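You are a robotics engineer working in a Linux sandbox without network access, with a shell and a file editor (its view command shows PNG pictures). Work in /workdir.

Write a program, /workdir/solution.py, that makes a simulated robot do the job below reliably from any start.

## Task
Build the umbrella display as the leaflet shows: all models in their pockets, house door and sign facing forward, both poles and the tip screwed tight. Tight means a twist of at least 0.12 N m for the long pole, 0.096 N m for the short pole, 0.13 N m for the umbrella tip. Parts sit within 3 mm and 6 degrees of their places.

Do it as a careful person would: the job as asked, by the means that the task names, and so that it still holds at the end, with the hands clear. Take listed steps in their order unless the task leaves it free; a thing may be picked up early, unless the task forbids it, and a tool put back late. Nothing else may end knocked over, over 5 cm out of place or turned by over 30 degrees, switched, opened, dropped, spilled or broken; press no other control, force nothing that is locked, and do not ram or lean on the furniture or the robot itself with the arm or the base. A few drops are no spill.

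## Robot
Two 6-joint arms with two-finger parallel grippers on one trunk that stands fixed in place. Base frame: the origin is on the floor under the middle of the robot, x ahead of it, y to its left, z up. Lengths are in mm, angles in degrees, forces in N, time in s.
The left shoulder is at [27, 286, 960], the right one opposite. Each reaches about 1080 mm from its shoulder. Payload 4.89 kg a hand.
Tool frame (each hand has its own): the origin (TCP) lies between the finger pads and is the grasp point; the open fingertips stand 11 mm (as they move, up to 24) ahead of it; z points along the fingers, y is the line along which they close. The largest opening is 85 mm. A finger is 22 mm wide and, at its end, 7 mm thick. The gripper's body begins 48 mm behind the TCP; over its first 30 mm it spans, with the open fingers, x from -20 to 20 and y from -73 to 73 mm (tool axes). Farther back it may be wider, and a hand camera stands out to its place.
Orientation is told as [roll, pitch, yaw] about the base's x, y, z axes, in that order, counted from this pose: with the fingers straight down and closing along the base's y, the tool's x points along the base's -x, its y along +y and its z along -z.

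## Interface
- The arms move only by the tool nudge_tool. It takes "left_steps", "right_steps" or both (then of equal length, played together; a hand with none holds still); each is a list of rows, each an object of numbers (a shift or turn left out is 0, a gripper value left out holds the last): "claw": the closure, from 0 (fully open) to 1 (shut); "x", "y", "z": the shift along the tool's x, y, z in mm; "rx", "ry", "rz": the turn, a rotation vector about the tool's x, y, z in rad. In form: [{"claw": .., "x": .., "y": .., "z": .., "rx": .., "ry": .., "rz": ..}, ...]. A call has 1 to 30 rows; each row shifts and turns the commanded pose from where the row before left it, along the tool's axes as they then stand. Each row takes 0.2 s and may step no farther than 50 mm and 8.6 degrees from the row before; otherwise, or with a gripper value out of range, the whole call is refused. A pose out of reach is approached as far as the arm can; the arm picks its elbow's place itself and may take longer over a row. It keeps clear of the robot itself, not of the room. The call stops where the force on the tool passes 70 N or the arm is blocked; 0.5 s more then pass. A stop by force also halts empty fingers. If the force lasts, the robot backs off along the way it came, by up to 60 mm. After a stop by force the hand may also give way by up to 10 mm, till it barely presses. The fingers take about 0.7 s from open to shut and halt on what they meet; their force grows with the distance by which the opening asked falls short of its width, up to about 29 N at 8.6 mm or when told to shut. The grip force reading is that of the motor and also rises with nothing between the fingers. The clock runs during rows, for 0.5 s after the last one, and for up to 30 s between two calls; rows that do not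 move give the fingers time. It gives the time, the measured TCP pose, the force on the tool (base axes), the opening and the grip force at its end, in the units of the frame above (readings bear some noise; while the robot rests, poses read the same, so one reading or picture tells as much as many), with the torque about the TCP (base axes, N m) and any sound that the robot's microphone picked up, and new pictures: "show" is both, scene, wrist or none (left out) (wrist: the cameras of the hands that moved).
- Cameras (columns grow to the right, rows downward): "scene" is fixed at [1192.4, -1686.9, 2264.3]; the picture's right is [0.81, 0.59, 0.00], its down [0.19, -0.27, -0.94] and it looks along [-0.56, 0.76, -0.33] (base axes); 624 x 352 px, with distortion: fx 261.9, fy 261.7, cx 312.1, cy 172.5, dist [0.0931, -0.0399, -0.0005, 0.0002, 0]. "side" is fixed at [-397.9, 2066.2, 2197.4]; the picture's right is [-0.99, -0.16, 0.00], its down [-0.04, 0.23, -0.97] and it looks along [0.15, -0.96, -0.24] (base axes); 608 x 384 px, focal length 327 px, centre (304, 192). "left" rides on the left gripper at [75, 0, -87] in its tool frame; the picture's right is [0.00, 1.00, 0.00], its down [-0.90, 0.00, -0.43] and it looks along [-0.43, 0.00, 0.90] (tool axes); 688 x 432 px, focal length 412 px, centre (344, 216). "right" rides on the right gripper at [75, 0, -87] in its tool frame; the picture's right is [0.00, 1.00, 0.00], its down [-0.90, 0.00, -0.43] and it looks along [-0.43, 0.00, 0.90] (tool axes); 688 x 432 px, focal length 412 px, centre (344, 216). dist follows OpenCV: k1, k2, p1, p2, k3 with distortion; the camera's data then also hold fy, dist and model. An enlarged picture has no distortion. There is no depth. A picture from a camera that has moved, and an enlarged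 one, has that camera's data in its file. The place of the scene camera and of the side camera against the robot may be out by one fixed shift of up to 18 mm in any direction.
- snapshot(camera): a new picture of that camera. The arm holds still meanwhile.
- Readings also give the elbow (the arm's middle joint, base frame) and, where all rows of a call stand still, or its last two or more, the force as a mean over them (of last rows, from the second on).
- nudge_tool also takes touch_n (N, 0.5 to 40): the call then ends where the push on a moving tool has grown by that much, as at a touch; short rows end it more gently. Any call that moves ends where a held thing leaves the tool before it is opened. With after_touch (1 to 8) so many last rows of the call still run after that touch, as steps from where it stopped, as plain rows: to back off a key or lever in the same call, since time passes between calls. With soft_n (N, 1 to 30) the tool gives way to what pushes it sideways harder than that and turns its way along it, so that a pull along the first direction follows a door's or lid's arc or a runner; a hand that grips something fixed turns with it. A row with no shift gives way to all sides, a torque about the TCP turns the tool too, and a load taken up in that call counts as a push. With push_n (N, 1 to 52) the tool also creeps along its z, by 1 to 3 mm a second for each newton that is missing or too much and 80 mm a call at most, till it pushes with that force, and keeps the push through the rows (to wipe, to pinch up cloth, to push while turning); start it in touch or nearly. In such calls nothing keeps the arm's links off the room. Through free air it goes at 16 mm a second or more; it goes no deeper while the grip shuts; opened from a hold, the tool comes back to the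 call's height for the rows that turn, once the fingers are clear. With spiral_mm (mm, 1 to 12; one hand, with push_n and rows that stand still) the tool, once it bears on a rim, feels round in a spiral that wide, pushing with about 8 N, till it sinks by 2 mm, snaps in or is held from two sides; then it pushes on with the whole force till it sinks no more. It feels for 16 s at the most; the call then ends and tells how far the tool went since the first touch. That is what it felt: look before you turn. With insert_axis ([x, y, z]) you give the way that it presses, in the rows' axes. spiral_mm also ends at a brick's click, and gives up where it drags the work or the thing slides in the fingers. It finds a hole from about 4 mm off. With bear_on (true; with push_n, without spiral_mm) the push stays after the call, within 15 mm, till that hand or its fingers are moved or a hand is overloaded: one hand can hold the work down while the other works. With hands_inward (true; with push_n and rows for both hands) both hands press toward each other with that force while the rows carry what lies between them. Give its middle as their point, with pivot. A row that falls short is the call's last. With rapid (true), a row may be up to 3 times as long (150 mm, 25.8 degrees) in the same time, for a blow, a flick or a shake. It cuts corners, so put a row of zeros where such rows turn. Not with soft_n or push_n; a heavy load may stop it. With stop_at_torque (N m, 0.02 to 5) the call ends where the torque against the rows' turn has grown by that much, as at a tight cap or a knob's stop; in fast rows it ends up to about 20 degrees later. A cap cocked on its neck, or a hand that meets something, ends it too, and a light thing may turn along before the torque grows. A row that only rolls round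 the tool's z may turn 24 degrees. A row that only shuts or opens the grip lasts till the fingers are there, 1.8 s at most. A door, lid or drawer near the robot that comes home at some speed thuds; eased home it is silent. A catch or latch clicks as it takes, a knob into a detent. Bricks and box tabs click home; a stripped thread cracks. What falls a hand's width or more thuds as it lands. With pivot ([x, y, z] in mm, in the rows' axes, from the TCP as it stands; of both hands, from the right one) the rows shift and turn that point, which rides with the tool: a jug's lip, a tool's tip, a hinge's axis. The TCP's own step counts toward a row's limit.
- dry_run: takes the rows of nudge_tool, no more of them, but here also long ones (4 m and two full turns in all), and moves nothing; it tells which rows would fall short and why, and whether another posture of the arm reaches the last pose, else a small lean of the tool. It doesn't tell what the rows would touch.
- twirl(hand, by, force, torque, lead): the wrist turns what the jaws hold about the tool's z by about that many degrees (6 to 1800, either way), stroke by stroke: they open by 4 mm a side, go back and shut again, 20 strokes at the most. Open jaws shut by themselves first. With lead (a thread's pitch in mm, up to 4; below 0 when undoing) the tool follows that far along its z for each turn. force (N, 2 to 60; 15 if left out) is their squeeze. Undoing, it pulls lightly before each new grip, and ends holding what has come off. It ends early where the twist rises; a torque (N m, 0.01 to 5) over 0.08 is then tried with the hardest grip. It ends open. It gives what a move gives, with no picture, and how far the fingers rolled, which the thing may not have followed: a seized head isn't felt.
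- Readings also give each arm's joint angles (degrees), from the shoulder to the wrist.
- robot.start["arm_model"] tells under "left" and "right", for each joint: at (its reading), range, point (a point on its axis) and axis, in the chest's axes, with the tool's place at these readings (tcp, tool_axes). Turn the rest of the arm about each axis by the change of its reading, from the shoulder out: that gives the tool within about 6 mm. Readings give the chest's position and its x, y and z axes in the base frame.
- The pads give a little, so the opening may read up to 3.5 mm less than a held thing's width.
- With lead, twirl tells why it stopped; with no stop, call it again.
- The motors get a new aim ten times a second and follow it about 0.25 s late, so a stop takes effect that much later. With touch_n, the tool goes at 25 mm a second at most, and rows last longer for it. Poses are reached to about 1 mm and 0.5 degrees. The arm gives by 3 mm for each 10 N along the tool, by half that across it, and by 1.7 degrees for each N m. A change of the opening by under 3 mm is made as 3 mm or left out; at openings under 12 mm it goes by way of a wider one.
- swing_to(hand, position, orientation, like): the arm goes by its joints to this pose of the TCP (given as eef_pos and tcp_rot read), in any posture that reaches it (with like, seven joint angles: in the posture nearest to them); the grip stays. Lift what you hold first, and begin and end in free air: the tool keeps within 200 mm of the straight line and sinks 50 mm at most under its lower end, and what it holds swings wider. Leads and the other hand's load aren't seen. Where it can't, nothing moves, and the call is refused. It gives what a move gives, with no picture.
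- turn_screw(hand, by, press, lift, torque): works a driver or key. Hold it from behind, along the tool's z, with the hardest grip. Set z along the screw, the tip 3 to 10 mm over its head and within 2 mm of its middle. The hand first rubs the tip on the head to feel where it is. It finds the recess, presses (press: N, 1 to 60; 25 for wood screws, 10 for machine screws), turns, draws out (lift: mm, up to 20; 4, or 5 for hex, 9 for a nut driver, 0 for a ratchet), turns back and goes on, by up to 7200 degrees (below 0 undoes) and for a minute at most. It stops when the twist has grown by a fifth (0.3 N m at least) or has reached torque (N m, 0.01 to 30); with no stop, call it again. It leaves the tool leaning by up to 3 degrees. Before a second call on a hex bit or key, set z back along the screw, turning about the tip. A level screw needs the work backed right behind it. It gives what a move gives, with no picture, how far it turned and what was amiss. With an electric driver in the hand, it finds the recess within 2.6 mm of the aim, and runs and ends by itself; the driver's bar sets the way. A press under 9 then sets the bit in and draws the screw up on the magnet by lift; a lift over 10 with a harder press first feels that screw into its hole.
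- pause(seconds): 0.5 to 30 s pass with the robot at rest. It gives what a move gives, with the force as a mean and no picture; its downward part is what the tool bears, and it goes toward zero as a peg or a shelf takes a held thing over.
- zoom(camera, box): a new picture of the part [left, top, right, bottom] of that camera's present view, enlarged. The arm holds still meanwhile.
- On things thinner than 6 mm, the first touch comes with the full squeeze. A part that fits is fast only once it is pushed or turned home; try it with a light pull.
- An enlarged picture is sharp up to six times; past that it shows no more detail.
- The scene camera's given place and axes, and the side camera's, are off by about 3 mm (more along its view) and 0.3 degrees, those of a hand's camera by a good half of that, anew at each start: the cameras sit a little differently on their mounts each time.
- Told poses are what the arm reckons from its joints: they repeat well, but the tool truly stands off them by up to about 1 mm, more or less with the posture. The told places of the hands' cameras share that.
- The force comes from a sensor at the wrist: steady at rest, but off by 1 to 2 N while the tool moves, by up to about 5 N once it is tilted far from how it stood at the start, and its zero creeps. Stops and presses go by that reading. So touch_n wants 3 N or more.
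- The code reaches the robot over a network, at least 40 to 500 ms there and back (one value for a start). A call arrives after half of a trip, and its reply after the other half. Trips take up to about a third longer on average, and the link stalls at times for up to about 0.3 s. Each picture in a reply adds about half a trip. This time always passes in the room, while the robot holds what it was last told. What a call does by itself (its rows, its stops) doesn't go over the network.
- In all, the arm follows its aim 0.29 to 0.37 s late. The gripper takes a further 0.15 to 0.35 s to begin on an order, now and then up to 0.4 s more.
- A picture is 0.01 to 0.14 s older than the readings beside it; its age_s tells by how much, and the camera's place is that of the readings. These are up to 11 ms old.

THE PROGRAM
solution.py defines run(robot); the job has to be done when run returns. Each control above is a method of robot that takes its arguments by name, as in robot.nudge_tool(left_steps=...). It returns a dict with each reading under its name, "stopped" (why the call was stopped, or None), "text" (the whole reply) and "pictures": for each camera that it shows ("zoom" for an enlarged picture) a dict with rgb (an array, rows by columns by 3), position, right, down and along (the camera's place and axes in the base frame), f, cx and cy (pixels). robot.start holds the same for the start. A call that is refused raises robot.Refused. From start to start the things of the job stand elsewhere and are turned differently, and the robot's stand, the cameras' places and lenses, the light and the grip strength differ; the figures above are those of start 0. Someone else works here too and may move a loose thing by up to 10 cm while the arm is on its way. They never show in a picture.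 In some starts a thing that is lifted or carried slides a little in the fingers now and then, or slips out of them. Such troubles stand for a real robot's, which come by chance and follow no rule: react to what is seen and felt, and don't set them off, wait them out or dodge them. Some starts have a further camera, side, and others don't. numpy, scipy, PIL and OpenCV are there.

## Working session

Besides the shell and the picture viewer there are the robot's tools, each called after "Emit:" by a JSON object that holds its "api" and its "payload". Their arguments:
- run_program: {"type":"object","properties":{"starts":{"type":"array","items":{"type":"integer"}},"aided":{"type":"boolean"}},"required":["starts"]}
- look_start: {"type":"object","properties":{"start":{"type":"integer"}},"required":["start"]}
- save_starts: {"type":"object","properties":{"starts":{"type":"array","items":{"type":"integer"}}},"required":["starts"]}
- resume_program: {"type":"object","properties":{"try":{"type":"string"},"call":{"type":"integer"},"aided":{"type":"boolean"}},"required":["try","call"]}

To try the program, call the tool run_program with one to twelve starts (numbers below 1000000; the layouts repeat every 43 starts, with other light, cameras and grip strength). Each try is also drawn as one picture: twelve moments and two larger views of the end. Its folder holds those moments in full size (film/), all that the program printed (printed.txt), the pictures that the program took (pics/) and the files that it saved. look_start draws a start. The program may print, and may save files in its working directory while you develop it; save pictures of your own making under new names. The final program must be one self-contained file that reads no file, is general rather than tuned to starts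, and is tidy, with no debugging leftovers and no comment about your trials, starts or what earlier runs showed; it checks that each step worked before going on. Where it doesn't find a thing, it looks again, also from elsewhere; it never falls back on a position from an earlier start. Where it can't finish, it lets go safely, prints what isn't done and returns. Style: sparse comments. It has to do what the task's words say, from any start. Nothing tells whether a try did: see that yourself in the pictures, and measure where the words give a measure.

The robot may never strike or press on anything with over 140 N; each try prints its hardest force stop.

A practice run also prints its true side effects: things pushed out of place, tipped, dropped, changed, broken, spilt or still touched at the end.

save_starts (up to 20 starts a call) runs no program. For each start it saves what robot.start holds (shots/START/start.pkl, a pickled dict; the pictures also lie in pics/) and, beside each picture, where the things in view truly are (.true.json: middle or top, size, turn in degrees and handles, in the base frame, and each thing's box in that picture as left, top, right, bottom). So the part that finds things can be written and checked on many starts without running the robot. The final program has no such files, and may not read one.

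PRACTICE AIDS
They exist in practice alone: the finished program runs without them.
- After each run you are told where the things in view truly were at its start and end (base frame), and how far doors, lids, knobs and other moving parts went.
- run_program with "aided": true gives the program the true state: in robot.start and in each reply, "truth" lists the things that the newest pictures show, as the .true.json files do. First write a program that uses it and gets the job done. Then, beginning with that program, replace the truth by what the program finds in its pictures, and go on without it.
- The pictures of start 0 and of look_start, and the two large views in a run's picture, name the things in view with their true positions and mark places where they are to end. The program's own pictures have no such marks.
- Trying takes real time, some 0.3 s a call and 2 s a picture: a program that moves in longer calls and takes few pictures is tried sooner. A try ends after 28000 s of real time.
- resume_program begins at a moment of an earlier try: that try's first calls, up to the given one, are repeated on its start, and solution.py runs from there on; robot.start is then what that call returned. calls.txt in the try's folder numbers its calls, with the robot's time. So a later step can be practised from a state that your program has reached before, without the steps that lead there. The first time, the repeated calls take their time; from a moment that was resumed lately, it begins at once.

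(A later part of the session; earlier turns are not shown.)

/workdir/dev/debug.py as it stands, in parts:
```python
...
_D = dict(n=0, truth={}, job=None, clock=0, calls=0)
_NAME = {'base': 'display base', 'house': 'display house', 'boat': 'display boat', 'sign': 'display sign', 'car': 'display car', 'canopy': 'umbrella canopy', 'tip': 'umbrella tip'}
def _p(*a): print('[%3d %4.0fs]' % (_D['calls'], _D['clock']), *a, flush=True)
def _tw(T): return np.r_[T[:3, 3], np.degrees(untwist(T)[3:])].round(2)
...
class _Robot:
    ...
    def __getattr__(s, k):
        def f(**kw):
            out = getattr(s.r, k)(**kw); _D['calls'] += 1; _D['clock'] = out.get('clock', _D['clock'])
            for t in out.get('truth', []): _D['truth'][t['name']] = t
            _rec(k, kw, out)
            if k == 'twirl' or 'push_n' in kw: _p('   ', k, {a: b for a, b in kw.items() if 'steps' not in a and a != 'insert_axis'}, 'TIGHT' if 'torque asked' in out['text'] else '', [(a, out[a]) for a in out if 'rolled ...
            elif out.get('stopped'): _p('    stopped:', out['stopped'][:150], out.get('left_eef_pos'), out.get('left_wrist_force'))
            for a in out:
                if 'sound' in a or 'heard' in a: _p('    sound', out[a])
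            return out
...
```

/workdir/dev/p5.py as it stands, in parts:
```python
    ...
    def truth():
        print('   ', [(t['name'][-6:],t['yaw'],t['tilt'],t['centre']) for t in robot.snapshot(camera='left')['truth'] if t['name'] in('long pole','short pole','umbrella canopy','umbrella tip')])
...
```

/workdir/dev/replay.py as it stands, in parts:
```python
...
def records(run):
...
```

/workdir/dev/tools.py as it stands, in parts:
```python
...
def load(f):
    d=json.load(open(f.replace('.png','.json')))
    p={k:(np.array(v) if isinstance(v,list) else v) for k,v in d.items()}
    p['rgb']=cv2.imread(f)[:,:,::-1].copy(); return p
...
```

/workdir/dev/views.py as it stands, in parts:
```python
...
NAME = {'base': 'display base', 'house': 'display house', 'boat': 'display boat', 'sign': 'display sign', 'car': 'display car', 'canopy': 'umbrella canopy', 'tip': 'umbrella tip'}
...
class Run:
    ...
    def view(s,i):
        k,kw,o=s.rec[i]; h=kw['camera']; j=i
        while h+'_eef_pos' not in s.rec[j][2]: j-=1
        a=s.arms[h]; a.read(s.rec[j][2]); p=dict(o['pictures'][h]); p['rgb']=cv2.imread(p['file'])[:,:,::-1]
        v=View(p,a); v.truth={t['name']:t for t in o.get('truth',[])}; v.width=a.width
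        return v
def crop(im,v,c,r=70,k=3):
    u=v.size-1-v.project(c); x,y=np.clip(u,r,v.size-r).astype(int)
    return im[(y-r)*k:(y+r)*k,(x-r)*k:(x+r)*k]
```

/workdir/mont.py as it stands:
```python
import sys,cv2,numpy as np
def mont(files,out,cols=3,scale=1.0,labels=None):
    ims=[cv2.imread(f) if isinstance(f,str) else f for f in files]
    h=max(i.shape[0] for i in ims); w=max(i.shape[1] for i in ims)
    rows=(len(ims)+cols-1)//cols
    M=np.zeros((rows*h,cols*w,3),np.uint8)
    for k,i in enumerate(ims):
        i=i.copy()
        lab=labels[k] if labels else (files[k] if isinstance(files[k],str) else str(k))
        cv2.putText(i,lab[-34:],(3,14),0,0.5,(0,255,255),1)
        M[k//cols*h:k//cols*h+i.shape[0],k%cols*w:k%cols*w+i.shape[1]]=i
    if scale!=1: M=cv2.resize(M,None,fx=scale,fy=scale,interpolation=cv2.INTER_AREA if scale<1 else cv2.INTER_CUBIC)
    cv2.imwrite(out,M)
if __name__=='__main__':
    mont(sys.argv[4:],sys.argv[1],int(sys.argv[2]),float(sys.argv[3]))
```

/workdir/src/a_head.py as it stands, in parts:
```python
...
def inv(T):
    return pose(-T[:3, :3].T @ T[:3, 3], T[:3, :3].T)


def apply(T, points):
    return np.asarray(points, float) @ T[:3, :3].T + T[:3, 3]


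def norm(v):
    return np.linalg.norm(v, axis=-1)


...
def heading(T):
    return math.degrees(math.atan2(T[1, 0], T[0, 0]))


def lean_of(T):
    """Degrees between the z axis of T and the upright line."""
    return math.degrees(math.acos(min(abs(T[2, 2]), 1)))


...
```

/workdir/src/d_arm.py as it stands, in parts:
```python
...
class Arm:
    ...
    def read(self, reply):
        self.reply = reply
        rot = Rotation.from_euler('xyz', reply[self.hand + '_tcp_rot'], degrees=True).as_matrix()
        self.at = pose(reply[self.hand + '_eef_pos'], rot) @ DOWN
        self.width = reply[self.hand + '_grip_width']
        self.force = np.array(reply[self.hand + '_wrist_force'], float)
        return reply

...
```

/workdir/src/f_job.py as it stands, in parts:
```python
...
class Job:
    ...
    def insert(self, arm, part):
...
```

```bash
cd /workdir && python - <<'E'
s=open('dev/debug.py').read()
s=s.replace("def _p(*a): print('[%3d %4.0fs]' % (_D['calls'], _D['clock']), *a, flush=True)","""_print = print
def print(*a):
    if _D.get('replay') or str(a[0]).startswith(('Not done', 'The display', 'Stopped')): _print(*a)
    if not _D.get('replay'):
        with open('log.txt', 'a') as f: _print(*a, file=f)
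def _p(*a): print('[%3d]' % _D['calls'], *a)""")
s=s.replace("elif out.get('stopped'): _p('    stopped:', out['stopped'][:150], out.get('left_eef_pos'), out.get('left_wrist_force'))","elif out.get('stopped') and 'as much as was asked' not in out['stopped']: _p('    stopped:', out['stopped'][:150], out.get('left_eef_pos'), out.get('left_wrist_force'))")
open('dev/debug.py','w').write(s)
E
cat > show.sh <<'E'
#!/bin/bash
f=$1/log.txt; [ -f $f ] || f=$1/printed.txt
grep -v 'changed by as much' $f | sed -e 's/  */ /g' -e 's/\[ /[/g' -e 's/ \]/]/g' -e 's/ [0-9]*s\]/]/' -e "s/'hand': //; s/'force': 15, //; s/, 'lead': 1.25//; s/the \(left\|right\) tool went since the first touch/went/; s/nudge_tool {'push_n': 8, /{/" | cut -c1-200
E
for s in 0 1 2 3; do echo "#### $s"; ./show.sh runs/020_start$s | grep -v 'find1\|== \|INSTALLED\|find8\|find6\|not found\|took\|twirl' | grep -v 'find2 0.[6-9]' | cut -c1-130 | head -${N:-95}; done | head -230
```

```text
#### 0
[29] calibrated left [0.11 -0.75 2.61 -0.21 0.19 0.05] [770.24 104.99 740.26 0.02 0.04 -89.99]
[29] survey []
[33] plan house left cost 1.0 grip 1 34 open 49 lean 15/15 goal [802.13 158.99 755.28]
[48] hold stayed 0.87 same q 0.90 est-true [-0.1 0.3 -0.7] tilt 0/0 off [-0.3 0.6 26.7]
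[51] hold stayed 0.81 same q 0.92 est-true [-0.4 0.2 -1.3] tilt 0/0 off [-0.1 0.4 12.2]
 short -0.7 [-0.2 -0.3 0.6]
[67] plan boat left cost 0.1 grip 0 16 open 31 lean 0/0 goal [803.8 52.14 755.1]
[82] hold stayed 0.80 same q 0.55 est-true [0.1 0.1 -0.3] tilt 0/0 off [-0.9 0.3 26.2]
[85] hold stayed 0.79 same q 0.57 est-true [0.2 -0.6 -0.4] tilt 0/0 off [-0. 0.3 12.2]
 short -0.9 [-0.4 -0.2 0.4]
[97] find2 0.51 l [803.3 52.9 754.9] off [0.6 -0.1 0.6 0.2] err [-0.7 0. 1.4] yaw 0 tilt 1/0
[101] plan sign left cost 0.6 grip 1 14 open 29 lean 0/0 goal [700.21 104.85 755.02]
[117] hold stayed 0.64 same q 0.53 est-true [-0.6 0.4 -0.5] tilt 0/0 off [-0.8 -0.2 25.5]
[120] hold stayed 0.59 [-0.1, 0.2, -0.2, 0.9] q 0.79 est-true [-0.6 -0.3 -0.6] tilt 0/0 off [-0.4 -0.9 12.5]
 short -0.9 [-0.4 -0.7 0.7]
[136] plan car left cost 0.7 grip 1 26 open 41 lean 0/0 goal [745.47 104.87 754.9]
[151] hold stayed 0.58 same q 0.63 est-true [0.2 -0.1 -0.9] tilt 0/0 off [-0.2 0.4 26.6]
[154] hold stayed 0.62 same q 0.60 est-true [1. -1. -0.8] tilt 0/0 off [-0.5 0.4 11.4]
 short -0.7 [-0.9 -0.6 0.4]
[167] find2 0.51 l [744.8 104. 755.6] off [0.9 0.4 0.4 0.1] err [0.7 -0.9 2.7] yaw 0 tilt 0/0
[171] plan foot ring left cost 1.0 grip None 30 open 45 lean 0/0 goal [790.24 104.79 760.27]
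[184] stopped: stopped in row 4 (left hand): the held thing left the tool; the commanded pose is now the measured one [637.6, -66.
foot ring: stopped in row 4 (left hand): the held thing left the tool; the commanded pose is now the measured one
[190] plan foot ring left cost 1.0 grip None 30 open 45 lean 0/0 goal [790.24 104.79 760.27]
[204] stopped: stopped in row 9 (left hand): the held thing left the tool; the commanded pose is now the measured one [743.7, 40.9
foot ring: stopped in row 9 (left hand): the held thing left the tool; the commanded pose is now the measured one
[213] plan foot ring left cost 1.1 grip None 30 open 45 lean 0/0 goal [790.41 104.44 760.59]
[228] hold stayed 0.95 same q 0.74 est-true [-0.8 -0.5 -0.3] tilt 0/180 off [-0.1 0.2 42.]
[231] hold stayed 0.96 same q 0.76 est-true [-0.4 -0.2 -1.] tilt 0/179 off [0.2 0.1 26.7]
 short 10.4 [-0.2 0. 1.]
 short 10.4 [-0.2 0.1 0.6]
[238] {'spiral_mm': 2} [('went', [0.2, -0.1, -10.2])] [789.8, 105.1, 786.5]
 short 0.1 [-0.1 -0.1 0.9]
[249] plan long pole left cost 0.6 grip None 16 open 31 lean 15/15 goal [789.95 104.79 775.35]
[264] hold stayed 0.70 same q 0.76 est-true [-1.7 -0.4 0.3] tilt 0/0 off [-0.3 0.4 31.4]
[267] hold stayed 0.79 same q 0.80 est-true [-1.2 -0.3 0.7] tilt 0/0 off [-0.3 -0.8 15.6]
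 short -0.5 [0.2 0.2 -1.6]
 wiggle [-3.8 4.5 1.4]
[305] plan short pole left cost 0.0 grip None 16 open 31 lean 0/0 goal [789.73 106.01 845.34]
[320] hold stayed 0.09 [-0.2, 0.2, 0.0, 0.8] q 0.65 est-true [-0.1 -0.3 -0.5] tilt 0/0 off [0.2 -0.2 30.9]
[323] hold stayed 0.86 same q 0.70 est-true [-0.4 -1. -0.4] tilt 0/0 off [-0.9 0.1 15.7]
 short 0.7 [-0.1 -1.6 -0.5]
 wiggle [-6.9 1.9 -2.1]
[362] plan canopy left cost 0.3 grip None 26 open 41 lean 0/0 goal [790.14 105.72 851.04]
[377] hold stayed 0.96 same q 0.81 est-true [-0.1 0.6 -1.1] tilt 0/1 off [43.4 -145.8 48.9]
[381] hold stayed 0.95 same q 0.51 est-true [0.1 0. -0.8] tilt 0/0 off [-0.8 -1. 33.4]
 short 18.1 [-0.3 0.1 0.8]
 short 17.9 [-0.5 0.1 1.2]
[388] {'spiral_mm': 2} [('went', [-0.8, -0.6, -18.2])] [790.7, 104.7, 921.0]
 short -0.3 [-0.4 0.1 0.9]
[395] plan canopy left cost 0.4 grip None 26 open 41 lean 0/0 goal [790.58 106.39 850.78]
[410] hold stayed 0.91 same q 0.93 est-true [-0.5 0.5 -0.8] tilt 0/0 off [44.9 -143.3 48.6]
[414] hold stayed 0.94 same q 0.95 est-true [-0.7 0.2 -1.5] tilt 0/0 off [-0. -0.4 34.2]
 short 18.6 [-0.1 -0.3 0.6]
 short 0.5 [-0.2 -1.1 0.5]
[427] plan canopy left cost 0.4 grip None 26 open 41 lean 0/0 goal [790.58 106.64 850.89]
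[442] hold stayed 0.92 same q 0.86 est-true [-0.2 -0.3 -1.] tilt 0/1 off [44. -143.1 47.7]
[446] hold stayed 0.23 [0.1, 0.0, 7.9, 0.2] q 0.96 est-true [-0.3 0.3 -1.2] tilt 0/1 off [0.5 0.4 34.7]
 short 18.1 [-0.4 0.1 0.4]
 short 18.1 [-0.3 0. 1.2]
[453] {'spiral_mm': 2} [('went', [-0.9, -1.2, -18.0])] [789.7, 105.3, 921.1]
 short 0.2 [-0.3 -0.2 0.8]
[464] plan tip left cost 1.4 grip None 17.6 open 32.6 lean 15/15 goal [790.54 106.49 912.61]
[479] hold stayed 0.32 same q 0.67 est-true [-0.8 -0.9 -0.1] tilt 0/0 off [-0.8 1.3 30.]
[482] hold stayed 0.34 same q 0.64 est-true [-0.7 -1.2 0.2] tilt 1/1 off [-0.7 0.2 16.5]
 short -0.2 [0.9 0.4 0.6]
 wiggle [-2.7 4.8 0.8]
The display is built.
#### 1
[29] calibrated left [-0.47 1.1 -5.08 0.12 0.04 0.07] [770.3 154.91 740.35 -0.02 0. -90.03]
[29] survey []
[33] plan house left cost 0.6 grip 1 34 open 49 lean 0/0 goal [803.2 208.97 755.46]
[49] hold stayed 0.16 [0.0, 1.4, 0.2, 4.1] q 0.96 est-true [-0.4 0. -1.] tilt 1/1 off [-0.4 1.1 22.5]
[52] hold stayed 0.89 same q 0.92 est-true [-0.1 -0.4 -0.8] tilt 0/1 off [-0. -0.2 11.2]
 short -0.9 [0.5 -0.1 1.2]
[69] plan boat left cost 0.2 grip 0 16 open 31 lean 0/0 goal [803.94 102.39 755.64]
[83] stopped: stopped in row 4 (left hand): the held thing left the tool; the commanded pose is now the measured one [652.7, -13.3
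boat: stopped in row 4 (left hand): the held thing left the tool; the commanded pose is now the measured one
[89] plan boat left cost 0.1 grip 0 16 open 31 lean 0/0 goal [804.62 102.89 755.42]
[104] hold stayed 0.89 same q 0.51 est-true [0.6 0.4 -1.1] tilt 0/0 off [-0.7 0.6 25.9]
[107] hold stayed 0.91 same q 0.48 est-true [0.4 -0.1 -1.] tilt 0/0 off [-0.1 -0.3 11.8]
 short -0.4 [-0.1 0.6 0.9]
[124] plan sign left cost 0.6 grip 1 14 open 29 lean 0/0 goal [700.7 154.93 755.56]
[138] stopped: stopped in row 14 (left hand): the held thing left the tool; the commanded pose is now the measured one [647.7, 330
sign: stopped in row 14 (left hand): the held thing left the tool; the commanded pose is now the measured one
[144] plan sign left cost 13.5 grip 2 40 open 55 lean 30/60 goal [584.68 341.77 795.3]
[159] hold stayed 0.98 same q 0.76 est-true [0.8 1. -1.4] tilt 90/90 off [-186.6 -116.3 64.4]
[168] plan sign left cost 6.4 grip 1 14 open 29 lean 45/45 goal [701.4 154.06 755.16]
[185] hold stayed 0.65 same q 0.11 est-true [0.3 -0.3 1.2] tilt 0/0 off [-0.2 1.1 26.7]
[188] hold stayed 0.34 [0.2, 6.2, 0.6, 4.3] q 0.89 est-true [2.9 -0. 4.] tilt 6/0 off [-1.1 0.1 8.]
 short -1.0 [1.1 0.5 1.1]
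[205] plan car left cost 1.4 grip 1 26 open 41 lean 0/0 goal [744.45 154.93 755.15]
[221] hold stayed 0.58 same q 0.62 est-true [-0.3 0.2 -0.6] tilt 0/1 off [0.2 -0.3 27.1]
[224] hold stayed 0.57 same q 0.57 est-true [0.6 0.1 -0.3] tilt 0/0 off [0.3 -0.4 11.9]
 short -1.0 [0.1 -0.1 0.9]
[236] find2 0.54 l [744.7 154.4 754.9] off [0.4 -0.5 0. 0.4] err [0.7 0.4 1.9] yaw 0 tilt 0/0
[240] plan foot ring left cost 1.0 grip None 30 open 45 lean 0/0 goal [790.63 154.75 760.43]
[254] hold stayed 0.89 same q 0.74 est-true [-0.1 -0.8 0.3] tilt 0/0 off [1.6 0.2 40.9]
[257] hold stayed 0.94 same q 0.74 est-true [-0.6 -0.7 -0.1] tilt 0/0 off [-0.2 -0.5 26.4]
 short 9.3 [0.8 -0.9 0.5]
 short 9.3 [0.8 -1. 0.2]
[264] {'spiral_mm': 2} [('went', [-0.4, 0.0, -10.5])] [790.5, 155.0, 785.6]
 short -1.3 [0.3 -0.2 1.2]
[276] plan long pole left cost 0.6 grip None 16 open 31 lean 15/15 goal [790.3 154.69 775.58]
[291] hold stayed 0.08 [0.1, 0.9, -0.1, 3.3] q 0.81 est-true [-1.1 0.1 1.3] tilt 1/0 off [2.1 0.3 26.4]
[294] hold stayed 0.82 same q 0.81 est-true [-1.9 0.1 1.3] tilt 0/1 off [0.4 -0.2 16.3]
 short -1.0 [4. -1.3 -1.]
 wiggle [-5.8 1.5 -0.4]
[334] plan short pole left cost 0.5 grip None 16 open 31 lean 15/15 goal [789.55 155.59 845.35]
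[349] hold stayed 0.93 same q 0.48 est-true [-0.6 0.1 -0.4] tilt 0/0 off [-0.5 0.7 30.8]
[352] hold stayed 0.87 same q 0.40 est-true [0.2 0.4 -0.9] tilt 0/0 off [-0.2 0.4 16.]
 short 0.7 [0.1 -1.9 0.9]
 wiggle [-4.2 2.9 -0.9]
[390] plan canopy left cost 0.5 grip None 26 open 41 lean 0/0 goal [789.8 154.56 851.74]
[405] hold stayed 0.98 same q 0.97 est-true [0.3 0.5 -1.5] tilt 0/0 off [44.9 -143.7 50.2]
[409] hold stayed 0.95 same q 0.97 est-true [0.1 0.4 -1.] tilt 1/0 off [-0.3 -0.6 34.7]
 short 18.7 [0.9 -0.4 0.]
 short 18.6 [0.9 -0.6 0.5]
[416] {'spiral_mm': 2} [('went', [-0.8, -0.2, -18.0])] [789.2, 155.2, 920.7]
 short 0.4 [1.4 -0.7 0.1]
[429] plan tip left cost 1.0 grip None 17.6 open 26.6 lean 0/0 goal [567.02 67.49 748.8]
[444] hold stayed 0.85 same q 0.74 est-true [-0.5 -0.3 -0.6] tilt 90/90 off [88.5 -223.7 -134.2]
[453] plan tip left cost 7.1 grip None 17.6 open 32.6 lean 42/45 goal [790.83 155.62 912.98]
[467] stopped: stopped in row 5 (left hand): the held thing left the tool; the commanded pose is now the measured one [586.2, 54.2
tip: stopped in row 5 (left hand): the held thing left the tool; the commanded pose is now the measured one
[475] plan tip left cost 9.8 grip None 17.6 open 32.6 lean 45/65 goal [790.83 155.62 912.98]
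[491] hold stayed 0.21 same q 0.29 est-true [0.7 0.7 -0.2] tilt 0/4 off [-0.7 1.4 30.9]
[494] hold stayed 0.22 [-1.0, -4.6, 2.1, 4.9] q 0.47 est-true [-2.2 -0.2 1.8] tilt 5/3 off [0.6 5.4 17.6]
 short 4.2 [0.5 -2.3 2.5]
 wiggle [-2.6 -2.1 -2.]
 short 3.6 [0.1 -2.5 2.5]
 wiggle [-2.2 -2.1 -2.]
[507] {'spiral_mm': 2} [('went', [0.3, 0.6, -8.2])] [764.2, 160.7, 927.1]
 short -5.0 [1.2 -4.1 1.6]
 wiggle [-7.4 -1.8 -5.1]
[513] hold stayed 0.16 [0.7, -10.5, -0.3, 3.2] q 0.56 est-true [-1.3 0.5 2.1] tilt 11/24 off [-1.4 0.8 34.7]
[515] hold stayed 0.66 same q 0.52 est-true [-1.5 0.6 2.6] tilt 0/14 off [-0.6 -2.2 31.1]
[518] hold stayed 0.72 same q 0.49 est-true [-1.2 -0.2 2.4] tilt 0/14 off [0.1 -0.5 15.8]
 short 3.4 [-0.4 -2.3 2.1]
 wiggle [-2.4 -1.8 -2.2]
 short 3.1 [-0.4 -2.2 2.2]
 wiggle [-2.7 -2.3 -2.4]
[531] {'spiral_mm': 3} [('went', [2.8, 0.9, -4.6])] [770.3, 155.2, 931.4]
 short -2.4 [-2.2 -1.8 0.8]
 wiggle [-4.3 1.9 -1.7]
The display is built.
#### 2
[29] calibrated left [-0.72 0.69 -0.59 0.02 0.02 0.08] [689.53 -45.33 740.44 -0.01 0.04 -134.84]
[29] survey []
[34] plan house left cost 0.7 grip 1 34 open 49 lean 0/0 goal [750.23 -29.53 755.42]
[49] hold stayed 0.87 same q 0.95 est-true [-0.2 -0.4 -1.] tilt 0/0 off [0.8 -0.3 26.7]
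[52] hold stayed 0.93 same q 0.95 est-true [-0.1 -0.2 -1.1] tilt 0/0 off [0.6 -0. 11.6]
 short -0.6 [-0.4 0.2 1.5]
[69] plan boat left cost 0.3 grip 0 16 open 31 lean 0/0 goal [676.63 -106.56 755.46]
[85] hold stayed 0.83 same q 0.70 est-true [0.5 -0.1 -0.4] tilt 0/0 off [0.2 -0.7 26.4]
[88] hold stayed 0.78 same q 0.48 est-true [-0.6 -0.2 -1.3] tilt 0/0 off [0.3 0.3 12.3]
 short -0.2 [0.2 -0.9 0.8]
[104] plan sign left cost 0.4 grip 1 14 open 29 lean 0/0 goal [640.97 3.22 755.55]
[119] hold stayed 1.00 same q 0.96 est-true [0.7 0.1 -0.3] tilt 0/0 off [-0.9 0.3 27.5]
[122] hold stayed 0.99 same q 0.75 est-true [0.5 0.7 0.2] tilt 0/0 off [0.6 0.1 11.8]
 short 3.1 [0. -1. 0.4]
 short -1.9 [0. -0.2 3.5]
[141] plan car left cost 0.7 grip 1 26 open 41 lean 0/0 goal [672.22 -27.85 755.05]
[156] hold stayed 0.89 same q 0.77 est-true [-0.5 -0.3 -0.6] tilt 0/0 off [-0.7 0.9 26.2]
[159] hold stayed 0.85 same q 0.70 est-true [0.4 -0. -0.4] tilt 0/0 off [-0.5 -0. 12.]
 short -1.4 [-0.4 -0.1 1.]
[171] find2 0.53 l [671.1 -27.2 753.7] off [0.2 -1.8 1.1 0.] err [0.3 0.7 0.7] yaw 0 tilt 1/0
[175] plan foot ring left cost 0.9 grip None 30 open 45 lean 0/0 goal [703.77 -59.37 760.43]
[190] hold stayed 0.96 same q 0.75 est-true [0.6 -0.5 -0.1] tilt 0/0 off [-0.1 -0.2 41.7]
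[193] hold stayed 0.97 same q 0.66 est-true [-0.2 -0.4 -0.4] tilt 0/0 off [0.7 0.4 26.]
 short 9.9 [0. -0.4 1.9]
 short 9.4 [0. -0.6 0.8]
[200] {'spiral_mm': 2} [('went', [-1.2, 0.7, -0.6])] [703.3, -59.7, 786.5]
 short -0.5 [0.4 -0.6 1.1]
[211] plan long pole left cost 0.1 grip None 16 open 31 lean 0/0 goal [702.69 -58.58 775.69]
[226] hold stayed 0.94 same q 0.71 est-true [0.1 -0.2 -0.8] tilt 0/0 off [0.1 -0.7 30.9]
[229] hold stayed 0.93 same q 0.74 est-true [0.5 -0.8 -0.7] tilt 0/0 off [-0.2 0.1 16.6]
 short 0.0 [0.1 0.1 1.8]
 wiggle [-3.9 6.4 0.3]
[268] plan short pole left cost 0.0 grip None 16 open 31 lean 0/0 goal [703.85 -58.16 845.9]
[283] hold stayed 0.87 same q 0.55 est-true [-0.1 0. 0.1] tilt 0/0 off [-1.7 -0.8 32.1]
[286] hold stayed 0.85 same q 0.59 est-true [0. -0. 0.3] tilt 0/0 off [0.6 -0.2 15.8]
 short 0.1 [-0.4 -0.3 0.4]
 wiggle [-4.8 2.2 -2.8]
[326] plan canopy left cost 0.8 grip None 26 open 41 lean 15/15 goal [703.19 -59.64 851.27]
[341] hold stayed 0.93 same q 0.84 est-true [-0.8 -0.3 -1.4] tilt 0/1 off [-146.2 33.7 49.2]
[345] hold stayed 0.93 same q 0.79 est-true [-0.8 -0.6 -1.2] tilt 0/0 off [-0.3 0.3 34.]
 short 0.3 [-0.7 -0.1 1.8]
[362] plan tip left cost 7.7 grip None 17.6 open 32.6 lean 30/60 goal [703.3 -58.3 912.76]
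[378] hold stayed 0.66 same q 0.13 est-true [1.3 -0.8 -0.1] tilt 0/1 off [0.2 -0.3 30.7]
[381] hold stayed 0.57 [0.4, -0.2, -0.6, 3.2] q 0.50 est-true [-1.8 -0.5 1.7] tilt 1/1 off [-1.8 3.6 17.3]
 short 4.3 [-2.7 -1. 2.5]
 wiggle [-2.1 -1.4 -1.6]
 short 4.1 [-3.2 -0.6 3.]
 wiggle [-2.4 -1.9 -1.9]
[394] {'spiral_mm': 2} [('went', [-7.0, 2.4, -16.2])] [671.4, -45.7, 919.0]
 short -12.5 [-2.8 -0.4 2.2]
tip: the tip has slipped from its grip
[768] FAILED tip cpu 134
Not done: tip
#### 3
[29] calibrated left [0.35 0.89 -3.31 -0.23 -0.07 0.09] [620.75 55.02 740.65 0.02 -0.02 -90.29]
[29] survey []
[47] calibrated right [-0.63 0.84 -2.39 -0.13 -0.17 -0.09] [621.21 54.82 739.07 -0.02 0.05 -89.96]
[51] plan house right cost 1.9 grip 1 34 open 49 lean 0/0 goal [653.08 108.84 754.06]
[66] hold stayed 0.12 [-0.2, -0.2, -0.1, 3.4] q 0.96 est-true [0.2 -1.6 -0.6] tilt 0/1 off [-0.5 0.3 23.2]
[69] hold stayed 0.93 same q 0.85 est-true [0.6 -1.5 -0.5] tilt 0/0 off [-0. 0.6 11.9]
 short -0.6 [0.7 0.2 1.]
house: the arm fell short
[85] plan boat left cost 0.1 grip 0 16 open 31 lean 0/0 goal [653.58 2.46 755.5]
[100] hold stayed 0.90 same q 0.52 est-true [-0.3 0.4 -0.5] tilt 0/0 off [-0.3 -0.6 26.3]
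[103] hold stayed 0.89 same q 0.58 est-true [-0.3 -0.2 -0.9] tilt 0/0 off [0.2 0.4 11.9]
 short -0.4 [1.1 0.3 1.5]
[119] plan sign left cost 0.5 grip 1 14 open 29 lean 0/0 goal [551.61 54.07 755.24]
[134] hold stayed 1.00 same q 0.68 est-true [-0.4 0.8 -0.3] tilt 0/1 off [0.3 -0.4 25.8]
[137] hold stayed 1.00 same q 0.68 est-true [-0.3 0.7 -1.1] tilt 0/0 off [1. -0.3 12.4]
 short -1.9 [0.5 -0.2 1.7]
[153] plan car left cost 0.5 grip 1 26 open 41 lean 0/0 goal [598.33 53.89 754.28]
[168] hold stayed 0.94 same q 0.45 est-true [-0.1 0.3 -1.8] tilt 0/0 off [1.4 3.3 25.]
[171] hold stayed 0.94 same q 0.40 est-true [0.7 0.7 -1.2] tilt 0/1 off [-0.4 -0.2 11.4]
 short -0.7 [0.8 -0.3 0.4]
[187] plan foot ring left cost 0.9 grip None 30 open 45 lean 0/0 goal [639.54 54.4 760.5]
[202] hold stayed 0.97 same q 0.61 est-true [-0.4 0.3 -0.4] tilt 0/0 off [2.3 -0.2 40.6]
[205] hold stayed 0.98 same q 0.55 est-true [-0. 0.4 -0.5] tilt 0/0 off [0.3 -0.2 25.7]
 short 9.9 [0.5 -0.2 0.9]
 short 9.7 [0.8 -0.5 0.3]
[212] {'spiral_mm': 2} [('went', [-1.2, 0.3, -1.0])] [638.7, 56.5, 785.3]
 short -1.3 [0.6 -0.2 3.8]
[226] plan long pole left cost 0.0 grip None 16 open 31 lean 0/0 goal [641.76 56.75 775.08]
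```

```bash
cd /workdir && cat > dev/crop.py <<'E'
import sys,cv2
sys.path.insert(0,'/workdir')
from mont import mont
# crop.py cols scale x0 y0 x1 y1 files
c,k,x0,y0,x1,y1=sys.argv[1:7]
mont([cv2.resize(cv2.imread(f)[int(y0):int(y1),int(x0):int(x1)],None,fx=float(k),fy=float(k),interpolation=cv2.INTER_CUBIC) for f in sys.argv[7:]],'/workdir/pics/m.png',int(c),1,[f.replace('runs/','') for f in sys.argv[7:]])
E
ls runs/020_start2/o3[6-9]* runs/020_start1/o4[89]* runs/020_start1/o5[01]* | tr '\n' ' '; python dev/crop.py 4 1.6 224 40 464 340 runs/020_start2/o3{72,78,81}.jpg runs/020_start1/o{485,491,494,518}.jpg runs/020_start3/o412.jpg
```

```text
runs/020_start1/o481.jpg runs/020_start1/o491.jpg runs/020_start1/o494.jpg runs/020_start1/o513.jpg runs/020_start1/o515.jpg runs/020_start1/o518.jpg runs/020_start2/o362.jpg runs/020_start2/o365.jpg runs/020_start2/o368.jpg runs/020_start2/o378.jpg runs/020_start2/o381.jpg runs/020_start2/o397.jpg [ WARN:0@0.022] global loadsave.cpp:275 findDecoder imread_('runs/020_start2/o372.jpg'): can't open/read file: check file path/integrity
Traceback (most recent call last):
  File "/workdir/dev/crop.py", line 6, in <module>
    mont([cv2.resize(cv2.imread(f)[int(y0):int(y1),int(x0):int(x1)],None,fx=float(k),fy=float(k),interpolation=cv2.INTER_CUBIC) for f in sys.argv[7:]],'/workdir/pics/m.png',int(c),1,[f.replace('runs/','') for f in sys.argv[7:]])
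                     ~~~~~~~~~~~~~^^^^^^^^^^^^^^^^^^^^^^^^^^^^^^^^^
TypeError: 'NoneType' object is not subscriptable
```

```bash
cd /workdir && python dev/crop.py 4 1.6 224 40 464 340 runs/020_start2/o3{68,78,81}.jpg runs/020_start1/o{481,491,494,518}.jpg runs/020_start3/o412.jpg
```

```text
(no output)
```

View /workdir/pics/m.png

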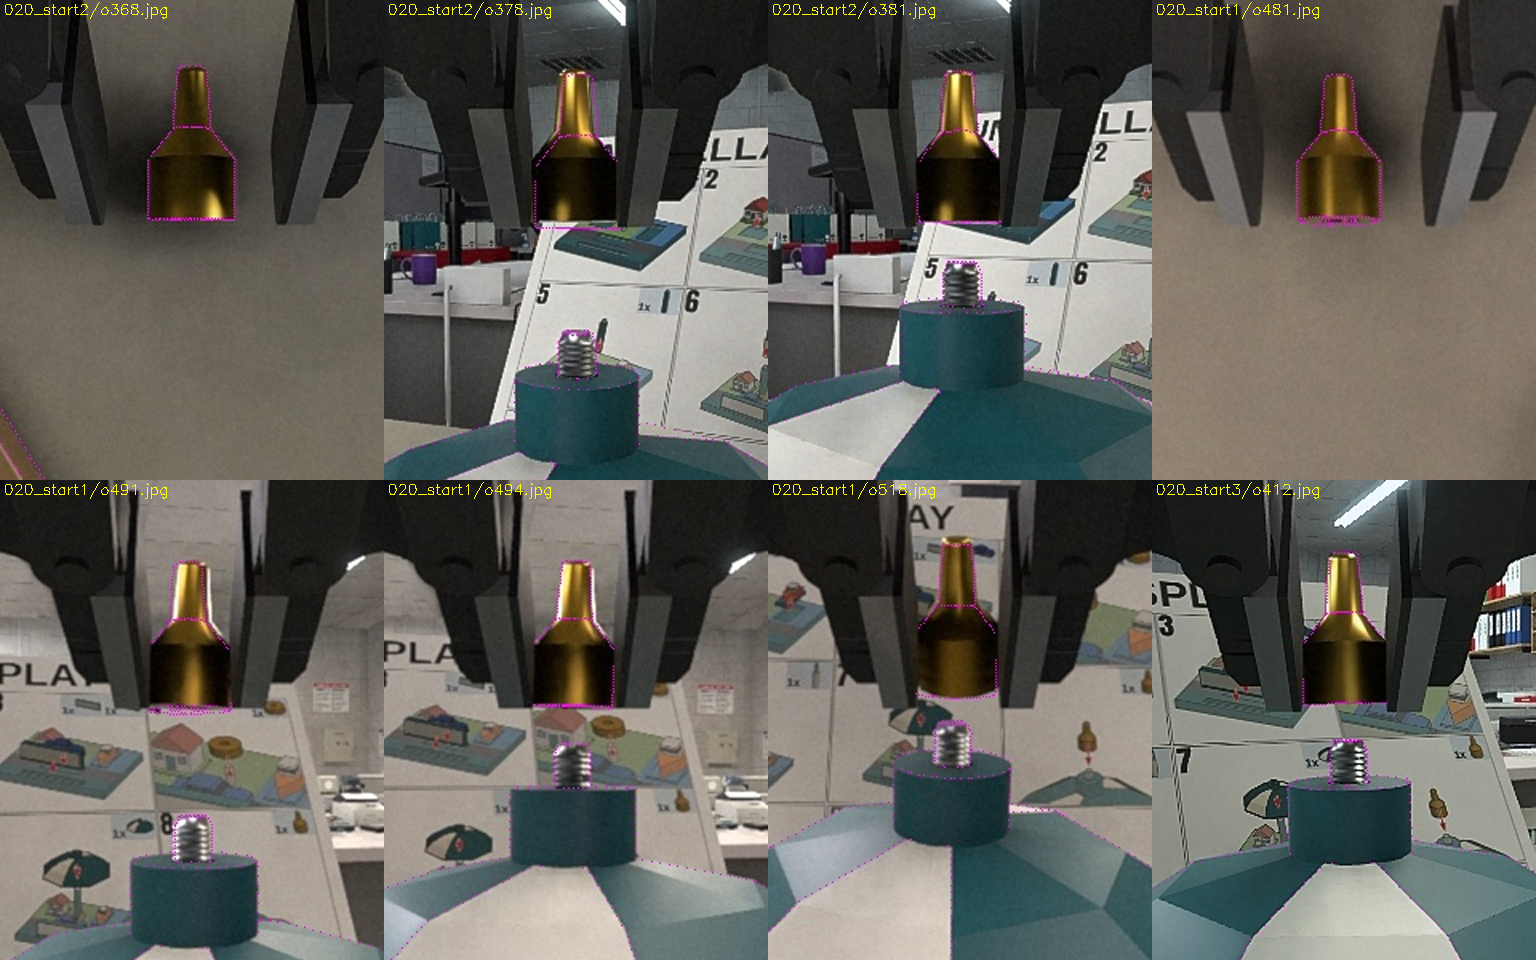

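```bash
cd /workdir && cat > dev/t_slips.py <<'E'
exec(open('/workdir/dev/views.py').read())
for run in sys.argv[1:]:
    try: H=pickle.load(open(run+'/holds.pkl','rb'))
    except Exception: continue
    R=Run(run); last=None
    for ref,i,name,h0,h1,scene in H:
        a=ref if last is None or last[0]!=name or ref>last[1] else last[1]
        last=(name,i)
        va,vb=R.view(a),R.view(i); n=NAME.get(name,name)
        if n not in va.truth or n not in vb.truth: continue
        ta,tb=va.truth[n],vb.truth[n]
        d=apply(inv(vb.tool),tb['centre'])-apply(inv(va.tool),ta['centre'])
        dy=(tb['yaw']-heading(vb.tool)-ta['yaw']+heading(va.tool)+180)%360-180
        same=abs(lean_of(va.tool)-lean_of(vb.tool))<3
        if norm(d)>1.8 or (same and (abs(tb['tilt']-ta['tilt'])>2 or abs(dy)>3 and lean_of(vb.tool)<3)): print(run[5:],a,i,name,'d',d.round(1),'g then',-va.tool[2,:3].round(1),'now',-vb.tool[2,:3].round(1),'tilt',ta['tilt'],tb['tilt'],'dyaw %.0f'%dy,'w',va.width,vb.width)
E
python dev/t_slips.py runs/020_start*; ./show.sh runs/020_start3 | sed -n '/== house/,/== boat/p' | tail -8;  ./show.sh runs/020_start0 | sed -n '/== canopy/,/== tip/p' | grep find2
```

```text
020_start0 442 446 canopy d [ 0.1 -0.3  0.2] g then [-0. -0.  1.] now [-0. -0.  1.] tilt 1 1 dyaw -7 w 24.9 24.0
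020_start1 46 49 house d [0.7 0.6 4.3] g then [ 0. -0.  1.] now [0. 0. 1.] tilt 0 1 dyaw 0 w 33.6 34.1
020_start1 181 185 sign d [ 0.  -0.2 -0.5] g then [-0.7  0.   0.7] now [ 0.7 -0.   0.7] tilt 90 0 dyaw -91 w 13.9 13.9
020_start1 288 291 long pole d [-0.2 -1.1  2.4] g then [ 0.3 -0.   1. ] now [0.3 0.  1. ] tilt 1 0 dyaw 2 w 16.1 15.6
020_start1 441 444 tip d [ 0.1 -0.1  0.1] g then [ 0. -0.  1.] now [ 0. -0.  1.] tilt 90 90 dyaw -8 w 18.0 18.0
020_start1 494 513 tip d [-2.1 -0.5 -4.2] g then [0.9 0.  0.4] now [0.9 0.  0.5] tilt 3 24 dyaw -3 w 17.5 17.5
020_start3 63 66 house d [-0.4  1.2  4.2] g then [0. 0. 1.] now [ 0. -0.  1.] tilt 0 1 dyaw -0 w 33.6 34.1
020_start3 199 202 foot ring d [-0.1 -0.4 -0.3] g then [ 0. -0.  1.] now [-0.  0.  1.] tilt 0 0 dyaw -7 w 29.5 28.8
020_start3 238 241 long pole d [-0.   0.7  2.9] g then [0. 0. 1.] now [ 0. -0.  1.] tilt 1 0 dyaw 0 w 15.6 15.6
020_start3 352 355 canopy d [-0.1  0.4 -0. ] g then [-0. -0.  1.] now [-0.  0.  1.] tilt 0 1 dyaw -4 w 25.2 24.5
[66] hold stayed 0.12 [-0.2, -0.2, -0.1, 3.4] q 0.96 est-true [0.2 -1.6 -0.6] tilt 0/1 off [-0.5 0.3 23.2]
[69] hold stayed 0.93 same q 0.85 est-true [0.6 -1.5 -0.5] tilt 0/0 off [-0. 0.6 11.9]
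 short -0.6 [0.7 0.2 1.]
house: the arm fell short
[79] find1 0.66 l [652.5 109.1 754.5] off [0.1 -1. 0.2 0.5] err [0.5 0. 1.6] yaw 0 tilt 0/0
[81] find2 0.70 l [652.4 108.7 755.6] off [0.2 0.2 0.2 0.3] err [0.4 -0.3 2.7] yaw 0 tilt 0/0
[81] INSTALLED house cpu 30
[81] == boat
[362] find2 0.91 l [798.4 381.4 741.] off [275.8 -110. 0.3 70.9] err [0.4 -0.7 2.] yaw 0 tilt 0/0
[395] find2 0.90 l [790.3 105.6 851.6] off [0.9 0.8 0.3 5.9] err [0.3 -0.3 0.6] yaw -0 tilt 0/0
[427] find2 0.88 l [790.1 106.4 851.8] off [0.5 0.9 0.3 6.4] err [0.2 0.5 0.8] yaw 0 tilt 0/0
[460] find2 0.92 l [790.1 105.9 851.6] off [0.8 0.8 0.2 2.1] err [0.2 -0. 0.6] yaw 0 tilt 0/0
```

```bash
cd /workdir && cat > dev/calls.py <<'E'
exec(open('/workdir/dev/replay.py').read())
rec=records(sys.argv[1])
for i in range(int(sys.argv[2]),int(sys.argv[3])+1):
    k,kw,o=rec[i]
    if k=='snapshot': print(i,'snap',kw['camera']); continue
    h=kw.get('hand') or ('left' if 'left_steps' in kw else 'right')
    rows=kw.get(h+'_steps',[])
    print(i,k[:5],h[0],len(rows),{a:b for a,b in kw.items() if 'steps' not in a and a!='insert_axis'},[r['claw'] for r in rows if 'claw' in r],o.get(h+'_eef_pos'),o.get(h+'_tcp_rot'),'F',o.get(h+'_wrist_force'),'w',o.get(h+'_grip_width'),(o['stopped'] or '')[:90], o['text'] if len(sys.argv)>4 else '')
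E
python dev/calls.py runs/020_start3 72 78; python dev/calls.py runs/020_start3 75 75 t | cut -c1-900
```

```text
72 nudge r 2 {} [] [652.5, 109.8, 814.6] [0.0, -0.1, 89.7] F [0.0, -0.2, -0.1] w 34.1  
73 nudge r 2 {} [] [651.7, 108.3, 813.3] [0.2, -0.6, 90.2] F [0.0, 0.4, 0.1] w 34.1  
74 nudge r 13 {'touch_n': 4.5} [] [651.8, 108.5, 805.1] [0.0, -0.4, 90.2] F [0.7, 0.2, 1.0] w 34.1 stopped in row 11 (right hand): the force on the tool changed by as much as was asked; the 
75 nudge r 1 {} [0.5341176470588236] [651.8, 108.5, 805.2] [0.0, -0.4, 90.2] F [0.2, 0.1, 0.8] w 39.6  
76 nudge r 6 {} [] [651.5, 108.5, 850.4] [0.0, -0.4, 90.2] F [0.4, -0.1, 0.0] w 39.6  
77 nudge r 28 {} [] [396.3, -619.0, 1097.7] [0.3, 0.0, -25.2] F [0.2, -0.4, 0.3] w 39.6  
78 nudge l 20 {} [] [630.4, 106.7, 883.3] [0.1, -0.2, 2.3] F [0.2, 0.0, 0.2] w 85.2  
75 nudge r 1 {} [0.5341176470588236] [651.8, 108.5, 805.2] [0.0, -0.4, 90.2] F [0.2, 0.1, 0.8] w 39.6  clock: 169.2
left_eef_pos: [401.5, 620.2, 1099.4]
left_tcp_rot: [0.0, -0.3, 24.8]
left_wrist_force: [0.3, -0.2, 0.0]
left_mean force: [0.3, -0.09, 0.01]
left_wrist_torque: [0.03, 0.06, 0.0]
left_grip_width: 85.2
left_grip_force: 0.0
left_joint angles: [-50.2, -16.3, 0.0, 110.2, 94.1, 89.9, -25.4]
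left_elbow: [-11.1, 324.0, 1367.9]
right_eef_pos: [651.8, 108.5, 805.2]
right_tcp_rot: [0.0, -0.4, 90.2]
right_wrist_force: [0.2, 0.1, 0.8]
right_mean force: [0.35, 0.05, 0.57]
right_wrist_torque: [-0.02, 0.03, 0.0]
right_grip_width: 39.6
right_grip_force: 0.2
right_joint angles: [32.0, 51.4, 0.0, 65.7, 117.3, 89.7, -58.2]
right_elbow: [338.0, -238.1, 1224.9]
right joints allow a turn about the tool's z of: [230.0, -110.0]
chest position: [0.1, -0.1, 960.0]
chest axes: [[1.0, 0.0, 0.0], [0.0, 1.0, 0.0], [0.0, 0.0, 1.0]]
```

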